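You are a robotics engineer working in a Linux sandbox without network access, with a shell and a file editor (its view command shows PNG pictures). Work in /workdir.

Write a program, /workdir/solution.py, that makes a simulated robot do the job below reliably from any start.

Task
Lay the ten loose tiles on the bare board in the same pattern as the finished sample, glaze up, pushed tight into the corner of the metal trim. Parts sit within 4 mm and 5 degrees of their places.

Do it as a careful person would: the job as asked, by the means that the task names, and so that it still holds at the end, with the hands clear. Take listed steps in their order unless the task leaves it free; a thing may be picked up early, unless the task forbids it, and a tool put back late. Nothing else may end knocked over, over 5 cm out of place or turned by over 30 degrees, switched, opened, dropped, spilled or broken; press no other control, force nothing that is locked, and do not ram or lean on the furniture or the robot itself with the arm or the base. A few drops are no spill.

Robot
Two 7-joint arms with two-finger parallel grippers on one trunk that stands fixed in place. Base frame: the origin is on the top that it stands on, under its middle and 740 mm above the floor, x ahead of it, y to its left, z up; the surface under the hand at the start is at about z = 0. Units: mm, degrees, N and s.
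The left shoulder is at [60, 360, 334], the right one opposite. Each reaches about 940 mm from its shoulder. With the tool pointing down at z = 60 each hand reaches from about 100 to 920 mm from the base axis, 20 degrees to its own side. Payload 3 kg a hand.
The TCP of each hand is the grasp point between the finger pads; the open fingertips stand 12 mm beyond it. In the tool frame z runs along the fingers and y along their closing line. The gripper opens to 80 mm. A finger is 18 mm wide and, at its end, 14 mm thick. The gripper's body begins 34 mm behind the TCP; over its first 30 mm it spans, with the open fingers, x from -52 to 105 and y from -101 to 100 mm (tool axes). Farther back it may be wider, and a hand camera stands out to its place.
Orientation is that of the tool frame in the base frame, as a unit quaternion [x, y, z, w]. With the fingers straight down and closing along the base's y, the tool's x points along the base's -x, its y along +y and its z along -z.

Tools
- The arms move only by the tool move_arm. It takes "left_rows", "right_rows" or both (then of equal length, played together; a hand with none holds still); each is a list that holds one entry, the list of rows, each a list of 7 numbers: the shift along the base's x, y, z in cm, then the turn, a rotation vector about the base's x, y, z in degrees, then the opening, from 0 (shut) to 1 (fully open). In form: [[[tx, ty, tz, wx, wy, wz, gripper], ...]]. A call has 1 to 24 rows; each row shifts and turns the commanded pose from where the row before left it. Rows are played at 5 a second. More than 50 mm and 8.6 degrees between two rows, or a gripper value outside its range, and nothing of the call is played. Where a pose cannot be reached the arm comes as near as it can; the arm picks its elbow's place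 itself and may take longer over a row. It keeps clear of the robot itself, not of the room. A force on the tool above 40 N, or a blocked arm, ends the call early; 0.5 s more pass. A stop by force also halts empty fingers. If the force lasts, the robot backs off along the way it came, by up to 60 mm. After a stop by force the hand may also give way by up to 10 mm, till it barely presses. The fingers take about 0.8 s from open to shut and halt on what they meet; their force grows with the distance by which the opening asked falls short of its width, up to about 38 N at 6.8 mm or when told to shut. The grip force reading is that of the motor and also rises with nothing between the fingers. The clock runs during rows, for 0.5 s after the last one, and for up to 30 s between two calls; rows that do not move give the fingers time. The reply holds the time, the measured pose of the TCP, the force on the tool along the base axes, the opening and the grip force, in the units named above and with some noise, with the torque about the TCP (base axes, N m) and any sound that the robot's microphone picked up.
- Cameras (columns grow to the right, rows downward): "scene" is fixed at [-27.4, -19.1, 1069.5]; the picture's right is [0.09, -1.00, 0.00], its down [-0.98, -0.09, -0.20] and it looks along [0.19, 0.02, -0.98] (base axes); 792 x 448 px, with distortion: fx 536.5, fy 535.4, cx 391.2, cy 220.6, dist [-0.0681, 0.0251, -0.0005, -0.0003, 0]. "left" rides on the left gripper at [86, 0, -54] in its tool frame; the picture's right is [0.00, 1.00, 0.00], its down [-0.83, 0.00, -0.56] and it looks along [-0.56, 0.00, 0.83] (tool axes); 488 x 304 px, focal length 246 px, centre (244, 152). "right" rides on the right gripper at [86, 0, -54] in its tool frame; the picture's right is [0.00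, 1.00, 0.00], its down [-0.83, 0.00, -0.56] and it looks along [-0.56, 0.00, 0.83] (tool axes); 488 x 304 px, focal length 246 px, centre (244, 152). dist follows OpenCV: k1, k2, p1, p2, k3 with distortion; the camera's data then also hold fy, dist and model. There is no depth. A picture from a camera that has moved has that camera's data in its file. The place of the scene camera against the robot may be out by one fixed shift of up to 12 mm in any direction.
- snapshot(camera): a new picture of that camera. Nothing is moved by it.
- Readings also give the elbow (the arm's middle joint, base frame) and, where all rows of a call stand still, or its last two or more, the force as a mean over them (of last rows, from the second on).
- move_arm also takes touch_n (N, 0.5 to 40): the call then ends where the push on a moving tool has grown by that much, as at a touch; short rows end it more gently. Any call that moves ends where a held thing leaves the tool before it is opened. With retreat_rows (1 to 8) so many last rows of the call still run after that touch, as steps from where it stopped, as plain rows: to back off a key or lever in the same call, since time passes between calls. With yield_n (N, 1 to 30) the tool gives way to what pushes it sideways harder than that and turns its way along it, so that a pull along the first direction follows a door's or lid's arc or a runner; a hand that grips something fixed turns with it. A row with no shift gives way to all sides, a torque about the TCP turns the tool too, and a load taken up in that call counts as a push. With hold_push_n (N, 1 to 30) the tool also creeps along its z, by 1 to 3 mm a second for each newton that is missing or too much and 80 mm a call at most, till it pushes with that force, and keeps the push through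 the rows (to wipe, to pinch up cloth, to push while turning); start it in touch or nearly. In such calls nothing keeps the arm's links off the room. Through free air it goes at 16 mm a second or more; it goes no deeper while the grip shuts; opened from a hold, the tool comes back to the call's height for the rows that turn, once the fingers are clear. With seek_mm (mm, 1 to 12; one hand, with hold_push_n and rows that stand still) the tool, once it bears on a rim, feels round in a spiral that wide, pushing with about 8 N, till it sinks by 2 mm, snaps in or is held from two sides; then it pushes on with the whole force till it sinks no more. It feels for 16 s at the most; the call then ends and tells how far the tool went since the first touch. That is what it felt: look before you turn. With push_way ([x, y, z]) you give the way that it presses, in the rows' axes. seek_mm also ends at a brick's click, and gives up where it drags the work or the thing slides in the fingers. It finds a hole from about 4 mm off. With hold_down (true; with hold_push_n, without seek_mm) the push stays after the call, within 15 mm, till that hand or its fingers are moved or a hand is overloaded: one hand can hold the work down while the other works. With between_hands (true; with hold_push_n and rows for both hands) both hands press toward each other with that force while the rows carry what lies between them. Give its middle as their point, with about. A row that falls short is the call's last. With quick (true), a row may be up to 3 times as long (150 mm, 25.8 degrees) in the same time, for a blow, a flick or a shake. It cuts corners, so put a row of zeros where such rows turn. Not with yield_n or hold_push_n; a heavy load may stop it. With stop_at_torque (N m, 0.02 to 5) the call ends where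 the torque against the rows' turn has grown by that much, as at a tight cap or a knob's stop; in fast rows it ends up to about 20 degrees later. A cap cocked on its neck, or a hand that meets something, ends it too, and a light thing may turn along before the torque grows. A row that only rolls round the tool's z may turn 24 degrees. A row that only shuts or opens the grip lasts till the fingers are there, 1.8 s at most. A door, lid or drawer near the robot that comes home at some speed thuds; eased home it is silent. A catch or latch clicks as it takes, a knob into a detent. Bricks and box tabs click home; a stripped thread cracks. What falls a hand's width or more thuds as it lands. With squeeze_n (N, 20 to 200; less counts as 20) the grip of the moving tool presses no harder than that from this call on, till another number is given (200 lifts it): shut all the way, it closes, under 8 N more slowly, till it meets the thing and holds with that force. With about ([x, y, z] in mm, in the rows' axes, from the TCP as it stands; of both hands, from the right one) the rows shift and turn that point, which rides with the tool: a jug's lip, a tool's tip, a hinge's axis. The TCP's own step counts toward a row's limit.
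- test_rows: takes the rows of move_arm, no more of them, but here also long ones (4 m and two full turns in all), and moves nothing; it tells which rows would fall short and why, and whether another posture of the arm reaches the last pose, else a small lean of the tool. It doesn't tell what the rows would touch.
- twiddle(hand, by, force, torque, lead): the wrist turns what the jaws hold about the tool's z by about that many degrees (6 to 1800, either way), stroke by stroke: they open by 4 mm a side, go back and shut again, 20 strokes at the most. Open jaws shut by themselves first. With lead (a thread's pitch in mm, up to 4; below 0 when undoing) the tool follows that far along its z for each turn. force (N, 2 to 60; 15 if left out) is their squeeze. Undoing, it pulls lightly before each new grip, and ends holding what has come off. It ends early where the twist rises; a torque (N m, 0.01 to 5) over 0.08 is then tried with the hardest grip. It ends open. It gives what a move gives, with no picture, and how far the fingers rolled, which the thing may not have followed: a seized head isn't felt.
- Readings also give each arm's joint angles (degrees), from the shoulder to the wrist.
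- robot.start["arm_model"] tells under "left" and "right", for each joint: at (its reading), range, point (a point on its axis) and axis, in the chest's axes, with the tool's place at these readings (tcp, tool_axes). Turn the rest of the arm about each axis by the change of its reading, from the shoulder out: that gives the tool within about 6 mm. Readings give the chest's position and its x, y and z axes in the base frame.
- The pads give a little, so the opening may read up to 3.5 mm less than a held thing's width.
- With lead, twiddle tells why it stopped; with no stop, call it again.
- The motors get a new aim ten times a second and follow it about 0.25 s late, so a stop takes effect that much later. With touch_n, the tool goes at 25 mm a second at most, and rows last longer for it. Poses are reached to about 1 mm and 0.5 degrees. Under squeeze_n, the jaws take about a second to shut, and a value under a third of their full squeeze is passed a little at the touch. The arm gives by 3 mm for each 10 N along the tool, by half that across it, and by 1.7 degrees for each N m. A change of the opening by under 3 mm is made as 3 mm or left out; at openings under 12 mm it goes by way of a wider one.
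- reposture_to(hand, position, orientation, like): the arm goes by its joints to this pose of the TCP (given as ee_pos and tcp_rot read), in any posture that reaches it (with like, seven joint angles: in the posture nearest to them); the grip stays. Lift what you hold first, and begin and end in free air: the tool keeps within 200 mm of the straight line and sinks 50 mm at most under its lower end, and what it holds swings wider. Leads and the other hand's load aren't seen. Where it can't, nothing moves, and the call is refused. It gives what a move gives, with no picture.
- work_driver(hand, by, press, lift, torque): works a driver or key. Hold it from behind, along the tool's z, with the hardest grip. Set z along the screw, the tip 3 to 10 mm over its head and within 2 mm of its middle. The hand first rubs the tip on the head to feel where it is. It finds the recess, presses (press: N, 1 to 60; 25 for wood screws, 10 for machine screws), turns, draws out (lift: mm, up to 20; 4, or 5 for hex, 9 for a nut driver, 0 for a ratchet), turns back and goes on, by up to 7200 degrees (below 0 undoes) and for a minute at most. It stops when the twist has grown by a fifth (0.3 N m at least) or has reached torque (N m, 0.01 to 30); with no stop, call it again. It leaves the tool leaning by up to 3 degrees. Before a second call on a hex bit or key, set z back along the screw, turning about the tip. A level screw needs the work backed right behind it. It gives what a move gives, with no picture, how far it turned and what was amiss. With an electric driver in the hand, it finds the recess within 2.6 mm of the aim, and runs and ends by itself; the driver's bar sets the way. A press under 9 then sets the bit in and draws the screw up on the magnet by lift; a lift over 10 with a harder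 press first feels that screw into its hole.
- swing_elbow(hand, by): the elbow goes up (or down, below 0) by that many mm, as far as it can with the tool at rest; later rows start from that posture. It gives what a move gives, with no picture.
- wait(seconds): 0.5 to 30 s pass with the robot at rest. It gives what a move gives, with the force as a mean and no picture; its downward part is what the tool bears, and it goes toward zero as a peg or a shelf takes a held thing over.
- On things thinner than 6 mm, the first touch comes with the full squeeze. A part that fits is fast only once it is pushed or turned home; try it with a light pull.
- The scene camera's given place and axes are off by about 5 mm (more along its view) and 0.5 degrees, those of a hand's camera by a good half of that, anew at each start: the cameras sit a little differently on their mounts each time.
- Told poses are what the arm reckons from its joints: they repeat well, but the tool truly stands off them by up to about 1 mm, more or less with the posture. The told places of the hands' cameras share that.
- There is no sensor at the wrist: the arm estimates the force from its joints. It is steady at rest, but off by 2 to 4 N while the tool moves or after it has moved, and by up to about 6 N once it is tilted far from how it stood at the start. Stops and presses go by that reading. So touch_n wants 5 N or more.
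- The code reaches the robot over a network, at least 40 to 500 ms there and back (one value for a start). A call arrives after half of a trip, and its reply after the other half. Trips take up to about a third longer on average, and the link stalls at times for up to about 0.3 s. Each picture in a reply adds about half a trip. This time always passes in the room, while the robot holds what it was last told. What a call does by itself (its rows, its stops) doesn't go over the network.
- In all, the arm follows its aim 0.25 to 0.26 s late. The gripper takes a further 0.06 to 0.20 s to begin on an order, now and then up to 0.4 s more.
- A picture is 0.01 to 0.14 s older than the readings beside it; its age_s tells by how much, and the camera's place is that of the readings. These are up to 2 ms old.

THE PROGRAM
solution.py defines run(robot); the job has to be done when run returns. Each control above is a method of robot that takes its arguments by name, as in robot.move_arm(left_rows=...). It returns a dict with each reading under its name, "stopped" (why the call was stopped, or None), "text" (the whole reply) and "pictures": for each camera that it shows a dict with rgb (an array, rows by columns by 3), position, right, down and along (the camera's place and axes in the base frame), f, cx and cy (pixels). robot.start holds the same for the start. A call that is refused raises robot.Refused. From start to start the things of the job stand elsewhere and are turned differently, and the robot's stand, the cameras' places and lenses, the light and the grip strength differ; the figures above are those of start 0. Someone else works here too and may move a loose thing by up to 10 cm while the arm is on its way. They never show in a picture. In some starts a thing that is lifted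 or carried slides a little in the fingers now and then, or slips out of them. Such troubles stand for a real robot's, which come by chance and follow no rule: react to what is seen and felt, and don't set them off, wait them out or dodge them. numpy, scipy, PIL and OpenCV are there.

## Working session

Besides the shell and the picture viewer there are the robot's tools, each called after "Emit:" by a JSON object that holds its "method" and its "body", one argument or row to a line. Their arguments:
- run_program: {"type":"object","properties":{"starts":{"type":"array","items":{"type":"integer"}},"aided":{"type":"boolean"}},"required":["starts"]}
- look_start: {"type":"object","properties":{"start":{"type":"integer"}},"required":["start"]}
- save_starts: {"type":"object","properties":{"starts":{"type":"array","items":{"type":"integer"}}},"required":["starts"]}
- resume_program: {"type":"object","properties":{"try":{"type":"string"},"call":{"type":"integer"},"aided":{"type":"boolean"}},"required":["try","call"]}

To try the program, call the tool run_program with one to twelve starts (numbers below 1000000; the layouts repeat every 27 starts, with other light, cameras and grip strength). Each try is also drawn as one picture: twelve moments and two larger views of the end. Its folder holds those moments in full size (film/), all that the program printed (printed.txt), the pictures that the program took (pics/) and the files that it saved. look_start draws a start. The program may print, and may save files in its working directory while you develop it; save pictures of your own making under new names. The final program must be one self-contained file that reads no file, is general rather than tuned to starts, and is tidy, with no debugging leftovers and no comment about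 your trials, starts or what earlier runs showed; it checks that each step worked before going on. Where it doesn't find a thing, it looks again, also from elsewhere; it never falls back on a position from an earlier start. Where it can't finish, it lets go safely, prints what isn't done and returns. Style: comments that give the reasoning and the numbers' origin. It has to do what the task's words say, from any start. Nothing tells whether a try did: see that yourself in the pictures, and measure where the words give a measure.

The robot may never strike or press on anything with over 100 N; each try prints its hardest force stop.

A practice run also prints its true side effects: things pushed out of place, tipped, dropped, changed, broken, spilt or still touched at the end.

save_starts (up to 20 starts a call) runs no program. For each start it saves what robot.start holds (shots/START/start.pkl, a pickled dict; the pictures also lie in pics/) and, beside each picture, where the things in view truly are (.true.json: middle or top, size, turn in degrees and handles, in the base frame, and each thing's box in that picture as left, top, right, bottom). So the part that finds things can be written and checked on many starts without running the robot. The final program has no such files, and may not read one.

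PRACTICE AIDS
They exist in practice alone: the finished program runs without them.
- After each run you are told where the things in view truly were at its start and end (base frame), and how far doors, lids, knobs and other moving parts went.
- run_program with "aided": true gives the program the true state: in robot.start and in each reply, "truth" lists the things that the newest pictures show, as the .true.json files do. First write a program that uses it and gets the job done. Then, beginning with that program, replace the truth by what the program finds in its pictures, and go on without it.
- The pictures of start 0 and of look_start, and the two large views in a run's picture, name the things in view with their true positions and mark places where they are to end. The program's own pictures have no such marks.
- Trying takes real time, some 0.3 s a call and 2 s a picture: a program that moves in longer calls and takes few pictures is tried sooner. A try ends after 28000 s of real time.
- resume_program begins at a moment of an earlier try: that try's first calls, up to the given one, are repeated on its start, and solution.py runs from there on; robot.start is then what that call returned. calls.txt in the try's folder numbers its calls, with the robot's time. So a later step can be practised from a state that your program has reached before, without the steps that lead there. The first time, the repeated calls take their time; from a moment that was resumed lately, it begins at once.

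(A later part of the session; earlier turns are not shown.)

```bash
cd /workdir && cat src/30_plan.py src/40_see.py
```

```text
# ---------------------------------------------------------------------------------------------
# Finding clear postures and ways
# ---------------------------------------------------------------------------------------------

# The controller keeps the hand about 105 mm from either arm's first axis and about 20 mm from
# other links (test_rows tells so). Planning with a little more keeps it from cutting a move short.
COLUMN_RADIUS, LINK_MARGIN, POST_MARGIN = 109.0, 26.0, 12.0
TRAVEL_MARGIN = 8.0              # on top of the working margins, for moves through free air
HOVER = 45.0                     # fingertips or a carried tile: 20 mm over the laid tiles


def fixed_balls(arms):
    return np.vstack([POST_BALLS] + [PEDESTAL_BALLS + (*arm.shoulder[:2], 0, 0) for arm in arms])


class Space:
    """Where one arm may be while the other stands in a given posture."""

    def __init__(self, arm, other, other_posture, scene, without=None):
        self.arm, self.scene = arm, scene
        self.other = other.outline(other_posture)
        self.shoulders = arm.shoulder, other.shoulder
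        self.fixed = fixed_balls([arm, other])[None]
        self.tall, self.low = scene.tall_boxes(), scene.low_boxes(without)
        self.known = {}

    def robot_gaps(self, balls):
        gaps = [ball_gaps(balls, self.fixed) - POST_MARGIN,
                ball_gaps(balls, self.other) - LINK_MARGIN]
        for shoulder in self.shoulders:
            away = balls[..., :3] - shoulder
            away[..., 2] = np.maximum(away[..., 2], 0)
            gaps.append((length(away) - balls[..., 3]).min(-1) - COLUMN_RADIUS)
        return np.min(gaps, 0)

    def room_gaps(self, balls):
        """Spare room to the table top and to all that stands on it."""
        low = (balls[..., :3] - balls[..., 3:]).min((0, 1)) - 2 * TRAVEL_MARGIN
        high = (balls[..., :3] + balls[..., 3:]).max((0, 1)) + 2 * TRAVEL_MARGIN
        near = []
        for pose, half in self.tall + (self.low if low[2] < HOVER else []):
            extent = np.abs(pose[:3, :3]) @ half
            if (pose[:3, 3] + extent > low).all() and (pose[:3, 3] - extent < high).all():
                near.append((pose, half))
        return np.minimum(box_gaps(balls, near), balls[..., 2] - balls[..., 3]).min(-1)

    def hand_gaps(self, tools, opening, load=None):
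        """Spare room (to the robot, to the room) of hand, fingers and load at each tool pose."""
        hand = carry_balls(tools, np.vstack([HAND_BALLS, finger_balls(opening)]))
        robot = self.robot_gaps(hand)
        hand[:, :len(HAND_BALLS), 3] += 4   # the body's corners stand out between its balls
        if load is not None:
            carried = carry_balls(tools, load.balls())
            robot = np.minimum(robot, ball_gaps(carried, self.fixed) - LOW_MARGIN)
            hand = np.concatenate([hand, carried], 1)
        return np.array([robot, self.room_gaps(hand)])

    def link_gaps(self, frames):
        """Spare room (to the robot, to the room) of the arm's links in each posture."""
        links = self.arm.balls(frames)
        upper, elbow, wrist = (np.concatenate(part, 1)
                               for part in (links[:2], links[2:4], links[4:7]))
        robot = np.min([self.robot_gaps(wrist),
                        ball_gaps(elbow, self.fixed) - LINK_MARGIN,
                        ball_gaps(np.concatenate([upper, elbow], 1), self.other) - LINK_MARGIN,
                        ball_gaps(np.concatenate([wrist, links[7]], 1), upper) - LINK_MARGIN,
                        ball_gaps(links[7], links[4][:, :5]) - POST_MARGIN], 0)
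        room = self.room_gaps(np.concatenate([elbow, wrist], 1)) - TALL_MARGIN
        return np.array([robot, room])

    def postures_for(self, tool):
        """The postures for a tool pose with their costs, infinite where a link isn't clear."""
        key = tool.round(2).tobytes()
            postures = self.arm.postures_for(tool)
            costs = np.empty(0)
            if len(postures):
                gaps = self.link_gaps(self.arm.frames(postures)).min(0)
                costs = self.arm.awkwardness(postures) + np.clip(1 - gaps / 15, 0, 1)
                costs[gaps < 0] = np.inf
            self.known[key] = postures, costs

    def stance(self, tools, opening, load=None, gripping=False):
        """The postures from which straight rows lead through these tool poses, or None.

        In rows the controller moves the joints as little as it can, so each posture is followed
        to its nearest one at the next pose. The first pose has to be fit for travelling to.
        A gripping hand mustn't have its forearm rolled over: it can't roll back and stay level.
        """
        gaps = self.hand_gaps(np.array(tools), opening, load)
        if gaps.min() < 0 or gaps[1, 0] < TRAVEL_MARGIN / 2:
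            return None
        entries, costs = self.postures_for(tools[0])
        usable = np.isfinite(costs) & (np.abs(entries[:, 4]) < (80 if gripping else 180))
        entries, costs = entries[usable], costs[usable]
        reached = entries
        for before, tool in zip(tools, tools[1:]):
            if not np.isfinite(costs).any():
                return None
            postures, next_costs = self.postures_for(tool)
            if not len(postures):
                return None
            moves = length(reached[:, None] - postures[None])
            nearest = moves.argmin(1)
            costs = np.maximum(costs, next_costs[nearest])
            costs[moves.min(1) > 15 + 0.5 * length(tool[:3, 3] - before[:3, 3])] = np.inf
            reached = postures[nearest]
        if not np.isfinite(costs).any():
            return None
        costs = costs + np.clip(1 - gaps[0].min() / 12, 0, 1)
        costs += sum(blame for tool, blame in self.arm.letdowns if apart(tool, tools[0]) < 12
                     and length(np.concatenate(step_between(tools[0], tool))) < 12)
        good = costs < costs.min() + 1
        return Stance(self.arm, tools, opening, entries[good], costs[good])

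    def sweep(self, start, end):
        """Postures from start to end by the joints, so close that no part moves much over 10 mm."""
        levers = np.array([700, 700, 500, 500, 250, 250, 110])
        count = int(length(np.radians(end - start) * levers) / 10) + 2
        return np.linspace(start, end, count)

    def is_clear(self, frames, opening, load, slack=1.0):
        """Whether a sweep keeps its margins. From an end that is short of one, the gap must grow."""
        def keeps(gaps):
            so_far = np.maximum.accumulate(gaps, 1)
            to_come = np.maximum.accumulate(gaps[:, ::-1], 1)[:, ::-1]
            needed = np.minimum(np.minimum(so_far, to_come), [[0], [TRAVEL_MARGIN]])
            return (gaps > needed - slack).all()

        return keeps(self.hand_gaps(frames[-1], opening, load)) and keeps(self.link_gaps(frames))

    def hops(self, start, end, opening, load, halvings=3):
        """The postures by which reposture_to gets from start to end in the clear, or None.

        It allows 200 mm off the straight line and 50 mm under its lower end, and refuses to tilt a
        load by more than about 9 degrees. A load is also kept low and over the table, so that it
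        lands flat if it slips. A hop that breaks one of these rules is halved.
        """
        frames = self.arm.frames(self.sweep(start, end))
        points, middle = frames[-1][:, :3, 3], (start + end) / 2
        detour = points - np.linspace(points[0], points[-1], len(points))
        fine = length(detour).max() < 170 and points[:, 2].min() > points[[0, -1], 2].min() - 35
        if load is not None:
            carried = frames[-1] @ load.pose
            if min(map(self.scene.inside_table, carried[::3, :2, 3])) < 0:
                return None
            fine &= tilt_of(carried).max() < 6 and -6 < detour[:, 2].min() and detour[:, 2].max() < 20
        if fine:
            return [end] if self.is_clear(frames, opening, load) else None
        if not halvings:
            return None
        if load is not None:
            halfway = carried[len(carried) // 2]
            level = flat_pose(*halfway[:2, 3], yaw_of(halfway), carried[[0, -1], 2, 3].mean())
            postures = self.arm.postures_for(level @ inverse(load.pose))
            near = postures[length(postures - middle) < 0.4 * length(end - start)]
            if not len(near):
                return None
            middle = near[length(near - middle).argmin()]
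        first = self.hops(start, middle, opening, load, halvings - 1)
        second = first and self.hops(middle, end, opening, load, halvings - 1)
        return second and first + second

    def waypoints(self, start, goal, opening, load):
        """Clear postures scattered between two tool poses and close round each; low with a load."""
        low, chance = load is not None, self.arm.chance
        grip = inverse(load.pose) if low else FINGERS_DOWN
        rises = (0, 15) if low else (0, 60, 160, 300)
        tools = [shift(z=rise) @ end for end in (start, goal) for rise in rises]
        tools += [shift(*chance.normal(0, 70, 2)) @ end for end in (start, goal) for _ in range(12)]
        for _ in range(60):
            x, y, z = chance.normal(start[:3, 3] + chance.uniform() * (goal - start)[:3, 3], 130)
            z = HOVER if low else chance.uniform(100, max(380, z))
            tools.append(flat_pose(x, y, chance.uniform(-180, 180), z) @ grip)
        gaps = self.hand_gaps(np.array(tools), opening, load)
        found = []
        for tool in itertools.compress(tools, (gaps[0] > 0) & (gaps[1] > TRAVEL_MARGIN)):
            postures, costs = self.postures_for(tool)
            order = np.argsort(costs + chance.uniform(0, 1, len(costs)))[:2]
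            found += [postures[i] for i in order if costs[i] < 5]
        return found

    def route(self, stance, opening, load=None):
        """Postures that lead from the present one into a stance, or None."""
        def hops(a, b):
            refused = any(length(a - c) + length(b - d) < 20 for c, d in self.arm.refusals)
            return None if refused else self.hops(a, b, opening, load)

        start = self.arm.posture
        order = np.argsort(stance.costs + length(stance.postures - start) / 300)[:12:2]
        goals, costs = stance.postures[order], stance.costs[order]
        way = hops(start, goals[0])
        for _ in range(3):
            if way:
                break
            between = self.waypoints(self.arm.pose, stance.tools[0], opening, load)
            way = self.search(np.array([*goals, start, *between]), 300 * costs, hops)
        return way

    @staticmethod
    def search(nodes, goal_costs, hops):
        """A* over the nodes (goals first, then the start); a link is only tested when it is due."""
        goals = len(goal_costs)
        efforts = length(nodes[:, None] - nodes[None]) + 30
        to_go = (efforts[:, :goals] + goal_costs).min(1)
        to_go[:goals] = goal_costs
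        queue, ways, tests = [(0.0, 0.0, goals, goals)], {}, 0
        while queue and tests < 400:
            _, spent, node, parent = heapq.heappop(queue)
            if node in ways:
                continue
            tests += 1
            link = hops(nodes[parent], nodes[node]) if ways else []
            if link is None:
                continue
            ways[node] = ways.get(parent, []) + link
            if node < goals:
                return ways[node]
            for following in np.argsort(efforts[node])[:25].tolist() + list(range(goals)):
                if following not in ways:
                    total = spent + efforts[node, following]
                    heapq.heappush(queue, (total + 1.5 * to_go[following], total, following, node))
        return None


class Stance:
    """Tool poses that one arm can run through in rows, and the postures to begin from."""

    def __init__(self, arm, tools, opening, postures, costs):
        self.arm, self.tools, self.opening = arm, tools, opening
        self.postures, self.costs = postures, costs
        self.cost = costs.min()


def cheapest(options, make, bound=np.inf):
    """The best of (penalty, *arguments) options; make gives a thing with a cost, or None."""
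    best = None
    for penalty, *arguments in sorted(options, key=lambda option: option[0]):
        if penalty >= bound - 0.1:
            break
        made = make(*arguments)
        if made is not None and made.cost + penalty < bound:
            made.cost += penalty
            best, bound = made, made.cost
    return best


# ---------------------------------------------------------------------------------------------
# Pictures
# ---------------------------------------------------------------------------------------------

# A colour is (log red/green, log blue/green, log green); shadows change the last number alone.
# Shades are given relative to the table's wood in the same picture, which takes out the camera's
# cast and exposure. The glazes are set a little pale, as the lamps' sheen makes them.
WOOD = np.array([0.22, -0.35, 4.7])
SHADES = {"yellow": (0.05, -0.50, 0.05), "blue": (-0.42, 0.55, -0.35), "green": (-0.46, 0.06, -0.15),
          "white": (-0.13, 0.21, 0.35), "grey": (-0.14, 0.22, -0.40), "wood": (0, 0, 0)}
SHADE = {name: index for index, name in enumerate([*SHADES, "other", "unseen"])}


def log_colours(rgb):
    red, green, blue = np.moveaxis(np.log(rgb + 4), -1, 0)      # 4: the grain in the dark
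    return np.stack([red - green, blue - green, green], -1)


def hidden_by_boxes(eye, points, boxes):
    """Whether a box hides each point from the eye. Shrunk by a hair, none hides its own edges."""
    hidden = np.zeros(points.shape[:-1], bool)
    for pose, half in boxes:
        start, rays = (eye - pose[:3, 3]) @ pose[:3, :3], (points - eye) @ pose[:3, :3] + 1e-9
        a, b = (half - 0.05 - start) / rays, (0.05 - half - start) / rays
        hidden |= np.maximum(np.minimum(a, b).max(-1), 0) < np.minimum(np.maximum(a, b).min(-1), 1)
    return hidden


class View:
    """A hand camera's picture, with the shade of each pixel. Where the robot is, it is unseen."""

    def __init__(self, picture, arm, robot_balls):
        self.arm, self.tool, self.width = arm, arm.pose, arm.width
        self.focal, self.centre = picture["f"], np.array([picture["cx"], picture["cy"]]) - 0.5
        self.rgb = np.asarray(picture["rgb"], np.float32)
        self.shades = self.sort_colours()
        self.shades[self.robot_mask(robot_balls)] = SHADE["unseen"]

    def sort_colours(self):
        colours = log_colours(cv2.GaussianBlur(self.rgb, (0, 0), 0.7))
        # Casts go to about 0.15 and exposures to about 0.3; the floor is much darker.
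        wooden = (length((colours - WOOD)[..., :2]) < 0.22) & (np.abs(colours - WOOD)[..., 2] < 0.6)
        if wooden.mean() > 0.1:
            self.arm.woods.append(np.median(colours[wooden], axis=0))
        self.wood = np.median(self.arm.woods or [WOOD], axis=0)
        distances = [length((colours - self.wood - shade) * (1, 1, 0.15))
                     for shade in SHADES.values()]
        return np.argmin(distances + [np.full_like(distances[0], 0.45)], axis=0)

    def robot_mask(self, robot_balls):
        finger = np.array([(0, 7, 3, 13), (0, 12, -9, 14), (0, 19, -20, 17), (0, 24, -32, 20)])
        finger = finger + (0, self.width / 2, 0, 0)
        camera = inverse(self.pose)[None]
        balls = np.vstack([carry_balls(camera @ self.tool, finger * (1, side, 1, 1))[0]
                           for side in (1, -1)] + [carry_balls(camera, robot_balls)[0]])
        rows, columns = self.shades.shape
        pixels = np.dstack(np.meshgrid(np.arange(1.5, columns, 4), np.arange(1.5, rows, 4)))
        rays = np.dstack([pixels - self.centre, np.full(pixels.shape[:2], self.focal)])
        along = np.maximum(rays @ balls[:, :3].T / length(rays)[..., None], 0)
        covered = (length(balls[:, :3]) ** 2 - along ** 2 < balls[:, 3] ** 2).any(-1)
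        mask = cv2.resize(covered.astype(np.uint8), (columns, rows)) > 0
        return np.pad(mask[3:-3, 3:-3], 3, constant_values=True)

    @property
    def pose(self):
        return self.tool @ self.arm.mount

    def project(self, points):
        local = apply(inverse(self.pose), points)
        return self.centre + self.focal * local[..., :2] / np.maximum(local[..., 2:], 1e-3)

    def shades_at(self, points, solids=()):
        limits = np.subtract(self.shades.shape[::-1], 1)
        pixels = np.clip(self.project(points), 0, limits).round().astype(int)
        shades = self.shades[pixels[..., 1], pixels[..., 0]]
        seen = shades != SHADE["unseen"]
        seen[seen] = ~hidden_by_boxes(self.pose[:3, 3], points[seen], solids)
        return np.where(seen, shades, SHADE["unseen"])

    def pick(self, image, pixels):
        """Values of an image at a two-dimensional array of pixels."""
        pixels = np.clip(pixels, -10, 10000).astype(np.float32)
        return cv2.remap(image, pixels, None, cv2.INTER_LINEAR, borderMode=cv2.BORDER_REPLICATE)


# ---------------------------------------------------------------------------------------------
# Measuring a thing by its edges
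# ---------------------------------------------------------------------------------------------

FLAT, FREE = [0, 1, 5], [0, 1, 2, 3, 4, 5]      # which numbers of a nudge may change


class Pad:
    """A finger's black pad as its hand's camera sees it: a mark that is fixed to the tool."""

    # Tip, flank, heel and back edge, measured with cameras that were calibrated on the board.
    LINES = np.array([[(7, 2, 10.3), (7, 10, 10.3)], [(7, 10.6, 8), (7, 10.6, -3)],
                      [(6, 9.7, -5), (-7, 9.7, -5)], [(-8, 8, -6.6), (-8, 1, -6.6)]])

    def __init__(self, view, side):
        self.pose, self.side = view.tool @ shift(y=side * view.width / 2), side

    def edges(self):
        lines = self.LINES * (1, self.side, 1)
        points = np.linspace(lines[:, 0], lines[:, 1], 5)
        return np.stack([points[:-1], points[1:]], 2).reshape(-1, 2, 3)


class Scan:
    """How sharply the picture changes across each piece of a thing's edges, at each offset.

    reach is (mm, degrees): how far the thing may be from where it is believed to be.
    """

    STEP = 0.5                                  # pixels

    def __init__(self, view, thing, solids, reach):
        self.reach = reach
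        edges = thing.edges()
        ends = view.project(apply(thing.pose, edges))
        seen = length(ends[:, 1] - ends[:, 0]) > 2
        if not isinstance(thing, Pad):
            shades = view.shades_at(apply(thing.pose, edges.mean(1)), solids + thing.solids())
            seen &= shades != SHADE["unseen"]
        middles, ends = edges.mean(1)[seen], ends[seen]
        self.count = len(ends)
        if not self.count:
            return
        along = ends[:, 1] - ends[:, 0]
        across = along[:, ::-1] * (-1, 1) / length(along)[:, None]

        # Pixels that each piece moves across itself for a nudge of the thing or of the camera.
        relative = inverse(view.pose) @ thing.pose
        local = apply(relative, middles)
        depth = local[:, 2:]
        slope = np.c_[across, -(across * local[:, :2] / depth).sum(1)] * view.focal / depth
        own = slope @ relative[:3, :3]
        self.by_thing = np.c_[own, np.radians(np.cross(middles, own))]
        self.by_camera = -np.c_[slope, np.radians(np.cross(local, slope))]
        spin = np.radians(np.cross(middles - middles.mean(0), own))[:, 2]
        self.by_search = np.c_[own[:, :2] * reach[0], spin * reach[1]]

        self.span = int((np.abs(self.by_search).sum(1).max() + 6) / self.STEP)
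        offsets = np.arange(-self.span, self.span + 1) * self.STEP
        lines = ends[:, None, 0] + across[:, None] * offsets[:, None]
        profiles = np.mean([view.pick(view.rgb, lines + along[:, None] * part)
                            for part in np.linspace(0.1, 0.9, 9)], 0)
        self.sharpness = length(ndimage.gaussian_filter1d(profiles, 1.4, 1, order=1))
        # A change of hue counts more than one of brightness, which may be a shadow's edge.
        change = ndimage.gaussian_filter1d(log_colours(profiles), 1.6, 1, order=1) / self.STEP
        contrast = length(change * (2, 2, 1))
        self.votes = contrast ** 2 / (contrast ** 2 + 0.08 ** 2)

    def match(self):
        """Offset and weight of each piece, after a search for the flat shift that suits all."""
        counts = np.clip(np.abs(self.by_search).max(0), 1, (16, 16, 8)).astype(int) * 2 + 1
        tries = np.stack(np.meshgrid(*(np.linspace(-1, 1, n) for n in counts)), -1).reshape(-1, 3)
        columns = np.rint(self.by_search @ tries.T / self.STEP).astype(int) + self.span
        rows = np.arange(self.count)[:, None]
        best = (self.votes[rows, columns].mean(0) - 0.02 * length(tries)).argmax()
        near = np.arange(-5, 6)
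        window = columns[:, best, None] + near
        before, here, after = (self.sharpness[rows, window + step] for step in (-1, 0, 1))
        peaks = (here > before) & (here >= after)
        choice = (here * peaks * np.exp(-(near / 4) ** 2)).argmax(1)[:, None]
        between = (after - before) / np.maximum(2 * (2 * here - before - after), 1e-6)
        offsets = (window + between * peaks - self.span)[rows, choice] * self.STEP
        return offsets[:, 0], (self.votes[rows, window] * peaks)[rows, choice][:, 0]


def fit(views, things, solids, reach=(8, 6), free=FLAT, arms=()):
    """Moves the things, and the cameras of the given arms, until the edges suit the pictures.

    Returns for each thing the share of its visible edges that was found.
    """
    sizes = [len(free)] * len(things) + [6] * len(arms)
    starts = np.cumsum([0] + sizes)
    # What isn't seen stays as it is: things are held weakly, cameras by their stated tolerance.
    # The pads alone are too close to tell a camera's turn from its shift.
    camera_hold = np.repeat((0.2, 2 if things else 100), 3)
    hold = np.concatenate([np.full(starts[len(things)], 0.02)] + [camera_hold] * len(arms))
    for span in (reach, np.divide(reach, 3), (0.3, 0.3)):
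        slopes, found, owners = [np.empty((0, starts[-1]))], [np.empty((2, 0))], []
        for view in views:
            pads = [Pad(view, side) for side in (1, -1) if view.arm in arms]
            for index, thing in enumerate(things + pads):
                scan = Scan(view, thing, solids(), span)
                if scan.count < 5:
                    continue
                slope = np.zeros((scan.count, starts[-1]))
                if thing in things:
                    slope[:, starts[index]:starts[index + 1]] = scan.by_thing[:, free]
                if view.arm in arms:
                    first = starts[len(things) + arms.index(view.arm)]
                    slope[:, first:first + 6] = scan.by_camera
                slopes.append(slope)
                found.append(scan.match())
                owners += [index] * scan.count
        slopes, (offsets, votes) = np.vstack(slopes), np.hstack(found)
        weights = votes
        for tolerance in (4, 2, 1, 0.7, 0.7):   # pixels; strays count less and less
            step = np.linalg.solve(slopes.T * weights @ slopes + np.diag(hold ** 2),
                                   slopes.T * weights @ offsets)
            misses = offsets - slopes @ step
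            weights = votes / (1 + (misses / tolerance) ** 2)
        steps = np.split(step, starts[1:-1])
        for thing, part in zip(things, steps):
            thing.pose = thing.pose @ nudge(np.eye(6)[:, free] @ part)
        for arm, part in zip(arms, steps[len(things):]):
            arm.mount = arm.mount @ nudge(part)
    hits = (votes > 0.2) & (np.abs(misses) < 1.5)
    return [hits[np.equal(owners, index)].sum() / max(owners.count(index), 1)
            for index in range(len(things))]
```

```bash
cd /workdir && cat src/45_find.py
```

```text
# ---------------------------------------------------------------------------------------------
# Finding things in a set of pictures
# ---------------------------------------------------------------------------------------------

SEEN = 0.7                       # share of a tile's edges: it shows about 0.9, a look-alike 0.4


def shares(views, points, solids=()):
    """For each shade, the share of the pictures that show it at each point: (shades, ...)."""
    shades = np.array([view.shades_at(points, solids) for view in views], np.uint8)
    counts = np.array([(shades == shade).sum(0) for shade in range(SHADE["unseen"])], np.float32)
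    return counts / np.maximum(counts.sum(0), 1)


def level_grid(step, z):
    """Points of a level plane over all that the arms reach."""
    axes = np.arange(-150, 950, step), np.arange(-1200, 1200, step), [z]
    return np.stack(np.meshgrid(*axes, indexing="ij"), -1)[:, :, 0]


class Plan:
    """The pictures laid together as a plan of the table at one height."""

    STEP = 3.0

    def __init__(self, views, z, solids):
        self.points = level_grid(self.STEP, z)
        self.shares = dict(zip(SHADE, shares(views, self.points, solids)))
        self.covered = sum(self.shares.values()) - self.shares["wood"]

    def table(self):
        """The outline round the largest stretch of wood."""
        patches, _ = ndimage.label(ndimage.binary_opening(self.shares["wood"] > 0.6, iterations=5))
        if not patches.any():
            raise Trouble("the table wasn't found")
        largest = patches == np.bincount(patches[patches > 0]).argmax()
        return cv2.convexHull(self.points[largest][:, :2].astype(np.float32))

    def within(self, outline):
        corners = ((outline - self.points[0, 0, :2]) / self.STEP)[..., ::-1].astype(np.int32)
        return cv2.fillConvexPoly(np.zeros(self.points.shape[:2], np.uint8), corners, 1) > 0

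    def rectangles(self, inside, around, half, least):
        """(score, pose) of rectangles filled by one map and not lined by another, best first."""
        rim = 12
        count = int(length(half + rim) / self.STEP)
        offsets = np.dstack(np.mgrid[-count:count + 1, -count:count + 1]) * self.STEP
        yaws = np.arange(0, 90 if half[0] == half[1] else 180, 5)
        scores = []
        for yaw in yaws:
            beyond = (np.abs(offsets @ turn("z", yaw)[:2, :2]) - half).max(-1)
            body, lining = beyond < -1, (beyond > 1) & (beyond < rim)
            scores.append(cv2.filter2D(inside, -1, body / body.sum())
                          - cv2.filter2D(around, -1, lining / lining.sum()))
        best, turns = np.max(scores, 0), yaws[np.argmax(scores, 0)]
        peaks = (best > least) & (best == ndimage.maximum_filter(best, int(2 * half[1] / self.STEP)))
        found = [(score, flat_pose(*point[:2], yaw))
                 for score, point, yaw in zip(best[peaks], self.points[peaks], turns[peaks])]
        return sorted(found, key=lambda pair: -pair[0])


def cell_points(spread):
    """Points on the sample's face, in its frame: (row, column, point, xyz)."""
    middles = (np.arange(CELLS) - (CELLS - 1) / 2) * PITCH
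    return np.array([[[(x + dx, y + dy, 0) for dx in spread for dy in spread]
                      for y in middles] for x in middles])


def find_easel(views):
    """Where all pictures agree that each cell of a leaning face has one glaze."""
    rows = apply(FACE_ON_EASEL, cell_points([0]))[:, :, 0]
    step, yaws = 8, np.arange(-60, 61, 6)
    scores = np.zeros((len(yaws), len(TILE_CELLS), *level_grid(step, 0).shape[:2]))
    for cells in rows:
        glazed = shares(views, level_grid(step, cells[0, 2]))[:len(TILE_CELLS)]
        even = ndimage.uniform_filter(glazed, (0, 3, 3))
        for score, yaw in zip(scores, yaws):
            for offset in apply(turn("z", yaw), cells)[:, :2]:
                score += np.roll(even, -np.rint(offset / step).astype(int), (1, 2)) / CELLS ** 2
    scores = np.minimum(scores, 0.4).sum(1)     # a face of one colour, such as a sign, isn't it
    index, *place = np.unravel_index(scores.argmax(), scores.shape)
    pose = flat_pose(*level_grid(step, 0)[tuple(place)][:2], yaws[index])
    points = apply(FACE_ON_EASEL, cell_points([-22, 0, 22]))
    for step in (4, 1.5):
        tries = [pose @ flat_pose(step * x, step * y, step * yaw / 2)
                 for x, y, yaw in itertools.product(range(-4, 5), repeat=3)]
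        glazed = shares(views, np.array([apply(each, points) for each in tries]))[:len(TILE_CELLS)]
        scores = glazed.mean(-1).max(0).mean((1, 2))
        pose = tries[scores.argmax()]
    if scores.max() < 0.6:
        raise Trouble("the sample wasn't found")
    return Easel(pose)


def trim_turn(views, middle, distance):
    """Which way a board's frame is turned about its middle, told by the two bright strips."""
    strip = np.linspace((-distance, -90, 0), (-distance, 90, 0), 19)[:, None] + np.outer((-2, 0, 2), (1, 0, 0))
    glints = []
    for quarter in range(4):
        points = apply(middle @ turn("z", 90 * quarter), strip)
        found = []
        for view in views:
            # Blue tells the metal best from both the dark board and the orange wood.
            blue = np.log(view.pick(view.rgb, view.project(points))[..., 2] + 4).max(1)
            found += list(blue[view.shades_at(points[:, 1]) != SHADE["unseen"]] - view.wood[1:].sum())
        glints.append(np.mean(found) if found else -1)
    return 90 * np.argmax(glints + np.roll(glints, -1))


def pairings(cells, colours):
    """All ways to cover the cells with tiles of their colours, each tile as a list of cells."""
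    if not cells:
        yield []
        return
    first = row, column = min(cells)
    shapes = ([[first]] if TILE_CELLS[colours[first]] == 1
              else [[first, (row + 1, column)], [first, (row, column + 1)]])
    for shape in shapes:
        if all(cell in cells and colours[cell] == colours[first] for cell in shape):
            yield from ([shape] + rest for rest in pairings(cells - set(shape), colours))


def read_pattern(views, easel):
    """The sample's tiles in the frame of a board, pushed tight, in an order fit for laying."""
    face = easel.pose @ FACE_ON_EASEL
    face = face @ turn("z", trim_turn(views, face, (CELLS * PITCH + TRIM_WIDTH) / 2))
    glazed = shares(views, apply(face, cell_points([-14, 0, 14])))[:len(TILE_CELLS)].mean(-1)
    colours = {cell: list(TILE_CELLS)[index] for cell, index in np.ndenumerate(glazed.argmax(0))}
    ways = list(pairings(set(colours), colours))
    if glazed.max(0).min() < 0.5 or not ways:
        raise Trouble("the sample's pattern couldn't be read")

    def tile_of(shape, corner):
        tile = Tile(colours[shape[0]], turn("z", 90 * (shape[-1][1] - shape[0][1])))
        return tile.at(shift(*(corner - tile.corners().min(0)[:2]), BOARD_TOP) @ tile.pose)

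    def joints_seen(way):
        board = face @ shift(-CELLS * PITCH / 2, -CELLS * PITCH / 2, -BOARD_TOP - TILE_HEIGHT)
        tiles = [tile_of(shape, np.multiply(shape[0], PITCH) + JOINT / 2) for shape in way]
        return sum(fit(views, [tile.at(board @ tile.pose) for tile in tiles], list, (2, 2)))

    shapes = max(ways, key=joints_seen) if len(ways) > 1 else ways[0]
    # A tile is due once all between it and the two strips are laid; it comes to rest on those.
    places, ends = [], {}
    while shapes:
        before = [[[tuple(cell - step) for cell in np.array(shape) if tuple(cell - step) not in shape
                    and min(cell - step) >= 0] for step in np.eye(2, dtype=int)] for shape in shapes]
        index = next(i for i, sides in enumerate(before) if set(sides[0] + sides[1]) <= set(ends))
        corner = [max([ends[cell][axis] for cell in side], default=0)
                  for axis, side in enumerate(before[index])]
        places.append(tile_of(shapes[index], corner))
        ends.update(dict.fromkeys(shapes.pop(index), places[-1].corners().max(0)))
    return places


def find_board(views, scene):
    """A square of the board's size that isn't wood, with wood round it and a board's edges."""
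    plan = Plan(views, BOARD_TOP, scene.easel.solids())
    covered = plan.covered * plan.within(scene.table)
    for _, middle in plan.rectangles(covered, plan.covered, BOARD_MIDDLE[:2, 3] + TRIM_WIDTH, 0.5)[:3]:
        yaw = trim_turn(views, middle @ shift(z=TRIM_TOP), BOARD_INSIDE / 2)
        board = Board(middle @ turn("z", yaw) @ inverse(BOARD_MIDDLE))
        if fit(views, [board], scene.easel.solids)[0] > 0.6:
            return board
    raise Trouble("the board wasn't found")


def fit_tile(views, tile, scene):
    """Fits a loose tile, letting it lean where something could hold it up. Tells how well."""
    solids = scene.solids([tile])
    askew = tile.at(tile.pose)
    found = fit(views, [tile], lambda: solids)[0]
    if box_gaps(tile.flat(0).balls(), solids + scene.clutter).min() > 4:
        return found * (tile.pose[2, 3] < 2)
    leaning = [fit(views, [askew], lambda: solids, free=FREE)[0] - 0.1 for _ in range(2)][-1]
    if leaning < found:
        return found
    tile.pose = askew.pose
    return leaning * askew.is_askew()       # if not askew, it was tried at the wrong level


def find_tiles(views, scene, colours, levels=(0,)):
    """Adds tiles of these colours to the scene: what has their shade and edges, surest first."""
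    rated = []
    for level in levels:
        plan = Plan(views, level + TILE_RIM, scene.solids())
        for colour in set(colours):
            glazed = plan.shares[colour] * plan.within(scene.table)
            around = glazed if level else (glazed + plan.covered) / 2
            for score, pose in plan.rectangles(glazed, around, Tile(colour, None).half, 0.25)[:6]:
                tile = Tile(colour, shift(z=level) @ pose)
                found = fit_tile(views, tile, scene)
                if found > SEEN:
                    rated.append((found + score / 4, tile))
    colours = list(colours)
    for _, tile in sorted(rated, key=lambda pair: -pair[0]):
        if tile.colour in colours and box_gaps(tile.balls(), scene.solids()).min() > -4:
            colours.remove(tile.colour)
            scene.loose.append(tile)


def find_clutter(views, scene, robot_balls):
    """Boxes round all else on the table, each as high as no picture shows wood through it."""
    step, solids = 6, scene.solids()

    def filled(points):
        seen = shares(views, points, solids)
        return (seen.sum(0) > 0) & (seen[SHADE["wood"]] < 0.3)

    ground = level_grid(step, 8)
    footprint = filled(ground)
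    spots = as_balls(ground[footprint], 15)
    footprint[footprint] = ((box_gaps(spots, solids) > 0) & (ball_gaps(spots[:, None], robot_balls[None]) > 15)
                            & (np.array([scene.inside_table(spot) for spot in spots]) > 25))
    patches, count = ndimage.label(footprint, np.ones((3, 3)))
    boxes = []
    for patch in range(1, count + 1):
        points = top = ground[patches == patch]
        if len(points) >= 6:
            height = 8
            while len(top) and height < TALLEST:
                height += 10
                top = top[filled(top * (1, 1, 0) + (0, 0, height))]
            overhang = max(0, height - 80) / 2  # what is tall may be wider than its foot
            boxes.append(box(np.eye(4), (*points.min(0)[:2], 0), (*points.max(0)[:2], height),
                             step + overhang + TALL_MARGIN, TALL_MARGIN))
    return boxes
```

```bash
cd /workdir && cat src/50_move.py src/55_ways.py src/58_look.py
```

```text
# ---------------------------------------------------------------------------------------------
# Moving
# ---------------------------------------------------------------------------------------------

GENTLY = 10.0                    # N that end a descent; the force reading is off by up to 4


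class Body:
    """The robot's two arms. One works at a time while the other is parked."""

    def __init__(self, robot, scene):
        self.robot, self.scene = robot, scene
        self.arms = [Arm(name, robot.start) for name in HANDS]
        self.stance = None                  # the one entered last

    def other(self, arm):
        return self.arms[arm is self.arms[0]]

    def spaces(self, without=None, scene=None):
        """Each arm's space once the other arm is parked."""
        return [Space(arm, self.other(arm), self.other(arm).parked, scene or self.scene, without)
                for arm in self.arms]

    def space(self, arm, without=None):
        """An arm's space as the other one stands now."""
        return Space(arm, self.other(arm), self.other(arm).posture, self.scene, without)

    def blame(self, trouble):
        if self.stance:
            self.stance.arm.letdowns.append((self.stance.tools[0], trouble.blame))

    def snap(self, arm):
        picture = self.robot.snapshot(camera=arm.name)["pictures"][arm.name]
        other = self.other(arm)
        own = [link[0] for link in arm.balls(arm.frames(arm.posture))[:4]]
        return View(picture, arm, np.vstack([fixed_balls(self.arms), other.outline(other.posture)[0], *own]))

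    def call(self, arm, target, tool, **arguments):
        """Runs a motion and raises Trouble unless the hand got to the target."""
        reply = tool(**arguments)
        for each in self.arms:
            each.read(reply)
        arm.aim = target
        miss, twist = step_between(arm.pose, target)
        if reply["stopped"] or "out of reach" in reply["text"] or length(miss) > 5 or length(twist) > 3:
            arm.aim = arm.pose              # the controller, too, goes on from where it got
            if "left the tool" in str(reply["stopped"]):
                raise Trouble("a tile slipped out of the fingers")
            raise Blocked(reply["stopped"] or f"the {arm.name} hand fell short")

    def glide(self, arm, path, row=25.0, **feel):
        """Straight rows through a path of tool poses; a number in the path sets the opening."""
        rows, target, opening = [], arm.aim, arm.opening
        for item in path:
            if np.isscalar(item):
                opening = float(item)
                rows.append((target, opening, [0.0] * 6))
                continue
            move, spin = step_between(target, item)
            count = int(max(length(move) / row, length(spin) / 6)) + 1   # well inside a row's limits
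            for _ in range(count):
                turned = nudge([0, 0, 0, *spin / count]) @ target
                turned[:3, 3] = target[:3, 3] + move / count
                target = turned
                rows.append((target, opening, [*(move / count / 10).tolist(), *(spin / count).tolist()]))
        for first in range(0, len(rows), 24):
            part = rows[first:first + 24]
            call = {arm.name + "_rows": [[step + [gap / FULL_OPENING] for _, gap, step in part]]}
            try:
                if feel and "fall short" in self.robot.test_rows(**call)["text"]:
                    raise Blocked(f"the {arm.name} hand would fall short")
                arm.opening = part[-1][1]
                self.call(arm, part[-1][0], self.robot.move_arm, **call, **feel)
            except self.robot.Refused as refusal:
                raise Blocked(f"a move was refused: {refusal}") from refusal

    def lower(self, arm, tool, slack=2.0):
        """Straight down to a pose. Within the slack the hand creeps, and a touch is arriving."""
        creep = [above(tool, rise) for rise in np.linspace(slack, 0, int(slack) + 1)]
        try:
            self.glide(arm, [above(tool, TILE_HEIGHT + 8), *creep], touch_n=GENTLY)
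        except Blocked:
            if arm.pose[2, 3] - tool[2, 3] > slack:
                raise

    def lift(self, arm, height=HOVER + BOARD_TOP + FINGER_TIP):
        """Straight up to a height, unless the hand is there already."""
        if arm.pose[2, 3] < height - 2:
            self.glide(arm, [above(arm.aim, height - arm.aim[2, 3])])

    def hop(self, arm, posture):
        """Goes to a posture by the joints. Tells whether the controller agreed to."""
        target = arm.tool_at(posture)
        try:
            if np.abs(posture - arm.posture).max() > 0.3:
                self.call(arm, target, self.robot.reposture_to, hand=arm.name,
                          position=target[:3, 3].tolist(), like=arm.readings_of(posture),
                          orientation=Rotation.from_matrix(target[:3, :3]).as_quat().tolist())
        except self.robot.Refused:
            arm.refusals.append((arm.posture, posture))
            return False
        return True

    def travel(self, stance, load=None):
        """Through free air into a stance, in postures chosen here rather than by the controller."""
        arm, space = stance.arm, self.space(stance.arm)
        self.stance = stance
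        for _ in range(5):
            way = space.route(stance, arm.width, load)
            if way is None:
                break
            # The joints may share a turn a little otherwise than asked, so each hop is checked anew.
            if all(space.is_clear(arm.frames(space.sweep(arm.posture, posture)), arm.width, load, 4)
                   and self.hop(arm, posture) for posture in way):
                return
        raise Blocked(f"no clear way for the {arm.name} arm")

    def park(self, arm):
        if not arm.is_parked():
            self.travel(Stance(arm, [arm.tool_at(arm.parked)], arm.opening,
                               arm.parked[None], np.zeros(1)))

    def enter(self, stance):
        """Parks the other arm, sets the empty hand's opening and goes to a stance's first pose."""
        self.park(self.other(stance.arm))
        self.travel(stance)
        if abs(stance.arm.width - stance.opening) > 2:
            self.glide(stance.arm, [stance.opening])


# ---------------------------------------------------------------------------------------------
# Ways to grip, set down and push
# ---------------------------------------------------------------------------------------------

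TIP_CLEARANCE = 2.0              # pushing fingertips over the surface that a tile lies on
GRIP_CLEARANCE = 0.9             # gripping ones go deeper, or an oblong tile pivots between them
STAND_OFF = 5.0                  # the fingers come down this far from a face that they will push
PICK_OPENINGS = (70.0, 60.0)     # the second one is for a tile with close neighbours
RELEASE_OPENING = 59.0           # 4 mm of air beside each pad
FINGER_ROOM = 22.0               # beside a tile that is let go: that air, the finger, 4 mm more
# (penalty, degrees) of leaning the hand about its closing line, which gets it by tall things.
# Toward its camera's side (below 0) it can't lean far before the camera meets the work.
LEANS = [(0, 0), (1.2, 15), (1.2, -15), (2.5, 30), (4, 40)]


def fingertip_points(opening):
    """Points along the edges of the last 20 mm of both fingers."""
    ys = np.outer((1, -1), (opening / 2, opening / 2 + FINGER_THICKNESS)).ravel()
    half = FINGER_WIDTH / 2
    profile = ([(x, FINGER_TIP - back) for x in (-half, half) for back in range(21)]
               + [(x, FINGER_TIP) for x in np.arange(1 - half, half)])
    return np.array([(x, y, z) for x, z in profile for y in ys])


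def standing_hand(yaw, lean, opening):
    """The tool with its fingertips just over the floor, and their points below a tile's rim."""
    tool = turn("z", yaw) @ turn("y", lean) @ FINGERS_DOWN
    tool[2, 3] = TIP_CLEARANCE - apply(tool, fingertip_points(opening))[:, 2].min()
    points = apply(tool, fingertip_points(opening))
    return tool, points[points[:, 2] <= TILE_RIM]


def grips(tile):
    """(penalty, tool pose in the tile's frame) across its width: best upright and in the middle."""
    found = []
    for penalty, lean in LEANS:
        tool, points = standing_hand(0, lean, 0)
        tool = shift(-points[:, 0].mean(), 0, GRIP_CLEARANCE - TIP_CLEARANCE) @ tool
        for offset in (0, 12, -12) if tile.cells == 1 else (0, 20, -20, 36, -36):
            found.append((penalty + abs(offset) / 18 + 2 * (abs(offset) > 24), shift(offset) @ tool))
    return found


def alike(tile):
    """The poses in which a tile looks as it does now."""
    return [tile.pose @ turn("z", yaw) for yaw in range(0, 360, tile.symmetry)]


def above(pose, rise=HOVER):
    return shift(z=rise) @ pose


def pick_stance(space, tile, grip):
    """Over a tile, and down round it."""
    options = [(0.5 * index, pose @ grip, opening)
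               for pose in alike(tile) for index, opening in enumerate(PICK_OPENINGS)]
    return cheapest(options, lambda tool, gap: space.stance([above(tool), tool], gap, gripping=True))


def put_stance(space, tile, grip):
    """Down with a held tile to where the given one lies, with room to open the fingers."""
    def make(pose):
        tools = [above(pose @ grip, HOVER - pose[2, 3]), pose @ grip]
        return space.stance(tools, RELEASE_OPENING, tile.at(inverse(grip)), gripping=True)

    return cheapest([(0, pose) for pose in alike(tile)], make)


def push_stance(spaces, face, distance, opening=0.0, bound=np.inf):
    """Down beside a face and along the x axis of its frame, which lies at its foot.

    Flat contact keeps the pushed thing from turning, so a finger's corner is the last resort.
    Open fingers have to touch with both tips.
    """
    def make(space, yaw, lean):
        tool, points = standing_hand(yaw, lean, opening)
        front = points[points[:, 0] > points[:, 0].max() - 0.1].mean(0)
        start, end = (face @ shift(way - front[0], -front[1]) @ tool for way in (-STAND_OFF, distance))
        return space.stance([above(start), start, end, above(end)], opening)

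    yaws = (0, 180) if opening else range(0, 360, 30)
    return cheapest([(penalty + (2.5 if yaw % 90 else 0.3 if yaw % 180 else 0) + space.arm.idleness(),
                      space, yaw, lean)
                     for space in spaces for yaw in yaws for penalty, lean in LEANS], make, bound)


def drag_stance(spaces, tile, move):
    """Down onto a tile's glaze with shut fingers, and along by a level move."""
    def make(space, offset, yaw, lean):
        tool, points = standing_hand(yaw_of(tile.pose) + yaw, lean, 0)
        lowest = points[points[:, 2] < TIP_CLEARANCE + 0.1].mean(0) * (1, 1, 0)
        start = shift(*apply(tile.pose, (offset, 0, TILE_HEIGHT)) - lowest) @ tool
        end = shift(*move) @ start
        return space.stance([above(start), start, end, above(end)], 0)

    outermost = tile.half[0] - 14
    return cheapest([(penalty + abs(offset) / 18 + space.arm.idleness(), space, offset, yaw, lean)
                     for space in spaces for offset in (0, outermost, -outermost)
                     for yaw in range(0, 360, 45) for penalty, lean in LEANS], make)


def back_face(tile, direction):
    """The frame, for push_stance, at which a tile is pushed through its middle in a direction."""
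    way = tile.pose[:3, :2].T @ direction
    middle = flat_pose(*tile.pose[:2, 3], np.degrees(np.arctan2(direction[1], direction[0])), tile.pose[2, 3])
    askew = FINGER_THICKNESS * np.abs(way).min() / np.abs(way).max()    # one finger touches first
    return middle @ shift(-np.min(tile.half / (np.abs(way) + 1e-9)) - askew)


def landings(place):
    """(penalty, gaps) by which a tile may be set down short of its place, along the board's axes.

    Its middle has to be well on the board, or it would tip over the edge.
    """
    gaps = [pair for wide in (FINGER_ROOM, 40, 60, 90) for narrow in (5, FINGER_ROOM, 40, 60)
            for pair in ((wide, narrow), (narrow, wide))]
    return [((sum(pair) - FINGER_ROOM - 5) / 25, np.array(pair)) for pair in sorted(set(gaps))
            if (place.pose[:2, 3] + pair).max() < BOARD_INSIDE - 12]


# ---------------------------------------------------------------------------------------------
# Looking
# ---------------------------------------------------------------------------------------------

class Eyes:
    """Takes the hand cameras to where they see well, and keeps the scene up to date."""

    def __init__(self, body):
        self.body, self.scene = body, body.scene
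        self.surveys = 0

    # ----- taking pictures

    def look(self, point, distance, options):
        """A view of a point by the best of the (penalty, arm, heading, slant) options, or None."""
        spaces = {space.arm: space for space in self.body.spaces()}

        def make(arm, heading, slant):
            # The fingers hide the picture's foot, so the point is put 8 degrees above its middle.
            camera = (shift(*point) @ turn("z", heading) @ turn("y", 180 - slant)
                      @ shift(z=-distance) @ turn("y", -8) @ turn("z", 90))
            return spaces[arm].stance([camera @ inverse(arm.mount)], arm.width)

        stance = cheapest(options, make, 8)
        if stance is None:
            return None
        try:
            self.body.enter(stance)
        except Trouble as trouble:
            self.body.blame(trouble)
            return None
        return self.body.snap(stance.arm)

    def look_round(self, point, slant=10, arms=None, headings=(-90, 0, 90, 180)):
        """Close views from several sides: from 300 mm the board fills the picture."""
        views = [self.look(point, 300, [
            (arm.idleness() + abs(aside) / 40 + abs(by) / 25, arm, heading + aside, slant + by)
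            for arm in arms or self.body.arms for aside in (0, -30, 30) for by in (0, -15, 15, -30)])
            for heading in headings]
        return [view for view in views if view]

    def survey(self):
        """Two rows of views from 600 mm over each half of the table, each time from elsewhere."""
        aside, heading = [(0, 0), (110, 40), (-60, -40)][self.surveys % 3]
        self.surveys += 1
        stations = [(270, y) for y in (750, 520, 290, 60)] + [(500, y) for y in (0, 230, 460, 690)]
        views = [self.look((x, arm.side * (y + aside), 0), 600,
                           [(abs(by) / 30, arm, heading + by, 0) for by in (0, -30, 30, -90, 90)])
                 for arm in sorted(self.body.arms, key=Arm.idleness) for x, y in stations]
        if not any(views):
            raise Trouble("no view of the table could be taken")
        return [view for view in views if view]

    # ----- finding out what is where

    def get_to_know(self):
        """Finds all things, reads the pattern and calibrates both cameras."""
        scene, arms = self.scene, self.body.arms
        scene.board, scene.loose, scene.clutter = None, [], []
        views = self.survey()
        # The pads tell where a camera sits; the board, seen from all sides, tells how it is turned.
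        fit(views, [], list, (12, 2), arms=arms)
        scene.easel = find_easel(views)
        scene.places = read_pattern(views, scene.easel)
        scene.table = Plan(views, 0, scene.solids()).table()
        scene.board = find_board(views, scene)
        fit(views, [scene.board], scene.solids, (4, 2), arms=arms)
        find_tiles(views, scene, scene.missing())
        if scene.missing() and self.surveys < 3:
            raise Trouble(f"a {scene.missing()[0]} tile wasn't found")
        scene.clutter = find_clutter(views, scene, fixed_balls(arms))
        # The table's ends are seen poorly, and the hands have no business there.
        ys = [thing.pose[1, 3] for thing in scene.low_things()] + [-300, 300]
        scene.fenced = [(-1500, min(ys) - 330), (max(ys) + 330, 1500)]
        for arm in sorted(arms, key=Arm.idleness):
            own = [view for view in views if view.arm is arm]
            own += self.look_round(scene.board.middle(), arms=[arm])
            fit(own, scene.low_things(), scene.solids, (8, 4), arms=[arm])
        scene.easel = find_easel(views)
        find_tiles(views, scene, scene.missing())
        scene.clutter = find_clutter(views, scene, fixed_balls(arms))

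    def take_stock(self, point):
        """Checks the things round a point, and searches all the table for any that has gone."""
        scene = self.scene
        views = self.look_round(point, 25)          # slanted views tell heights
        for attempt in range(3):
            views += self.survey() if attempt else []
            board_found = self.check_board(views)
            if board_found:
                self.check_tiles(views)
                if not scene.missing():
                    return
        if not board_found:
            raise Trouble("the board wasn't found")

    @staticmethod
    def in_sight(views, thing, solids):
        points = apply(thing.pose, thing.edges().mean(1))
        seen = [(view.shades_at(points, solids) != SHADE["unseen"]).mean() for view in views]
        return np.greater(seen, 0.7).sum() > 1

    def check_board(self, views):
        scene = self.scene
        work, solids = Work(scene.board, scene.laid), scene.solids([scene.board] + scene.laid)
        if self.in_sight(views, work, solids):
            if fit(views, [work], lambda: solids)[0] < 0.65:
                try:
                    middle = find_board(views, scene).pose @ BOARD_MIDDLE
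                except Trouble:
                    return False
                turned = yaw_of(middle) - yaw_of(work.pose)
                work.pose = middle @ turn("z", wrap(turned, 90) - turned) @ inverse(BOARD_MIDDLE)
                fit(views, [work], lambda: solids)
            scene.move_board(work.pose)
        return True

    def check_tiles(self, views):
        scene = self.scene
        doubted = [tile for tile in scene.loose if self.in_sight(views, tile, scene.solids([tile]))
                   and fit_tile(views, tile, scene) < SEEN]
        scene.loose = [tile for tile in scene.loose if tile not in doubted]
        if scene.missing() and views:
            find_tiles(views, scene, scene.missing(), LEVELS)
        for tile in doubted:                        # it may lie under one that was just found
            if (tile.colour in scene.missing() and fit_tile(views, tile, scene) > SEEN
                    and box_gaps(tile.balls(), scene.solids()).min() > -4):
                scene.loose.append(tile)
        if not scene.missing() and not self.check_glazes(views):
            self.check_tiles(views)

    def check_glazes(self, views):
        """Whether all laid tiles show their glaze. From one that doesn't, they count as loose."""
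        scene = self.scene
        for index, tile in enumerate(scene.laid):
            solids = scene.solids([tile])
            points = apply(tile.pose, np.c_[tile.outline / 2, np.full(5, TILE_HEIGHT)])
            seen = shares(views, points, solids).sum(1) if len(views) > 1 else np.zeros(len(SHADE))
            if seen[SHADE[tile.colour]] < 0.2 * seen.sum():     # the lamps' glare hides much of it
                scene.loose += scene.laid[index:]
                del scene.laid[index:]
                return False
        return True

    # ----- measuring

    @staticmethod
    def correction(view, thing, solids, least=0.6):
        """How a way that was planned on the scene has to be moved to suit a close view."""
        believed = thing.pose
        found = fit([view], [thing], lambda: solids, (6, 2))[0]
        change = thing.pose @ inverse(believed)
        if found < least or apart(change @ view.tool, view.tool) > 7:
            raise Trouble(f"the {thing} isn't where it should be")
        return change

    def tile_correction(self, view, tile):
        return self.correction(view, CloseUp(tile), self.scene.solids([tile]))

    def board_correction(self, view, held=None):
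        scene = self.scene
        solids = scene.solids([scene.board] + scene.laid) + (held.boxes() if held else [])
        return self.correction(view, Work(scene.board, scene.laid), solids, 0.55)

    def inspect(self, tiles, count=1):
        """Measures the board and these tiles on it in the same views, which it returns."""
        scene = self.scene
        heading = yaw_of(self.body.stance.arm.pose @ inverse(FINGERS_DOWN))
        views = []
        for by in (0, 90, -90, 180):
            if len(views) < count:
                views += self.look_round(scene.board.middle(), headings=[heading + by])
        known = [tile for tile in scene.laid if tile not in tiles]
        work, solids = Work(scene.board, known), scene.solids([scene.board] + known)
        if not views or fit(views, [work], lambda: solids, (12, 4))[0] < 0.65:
            raise Trouble("the board isn't where it should be")
        scene.move_board(work.pose)
        for tile in tiles:
            # The edges down in a joint can't be told from the neighbour's, so they are left out.
            solids = scene.solids([tile]) + scene.board.boxes(3)[1:]
            solids += [other.boxes(3)[0] for other in scene.laid if other is not tile]
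            close = CloseUp(tile)
            if fit(views, [close], lambda: solids, (6, 5))[0] < 0.6:
                raise Trouble(f"the {tile} isn't where it should be")
            tile.pose = close.pose
        return views
```

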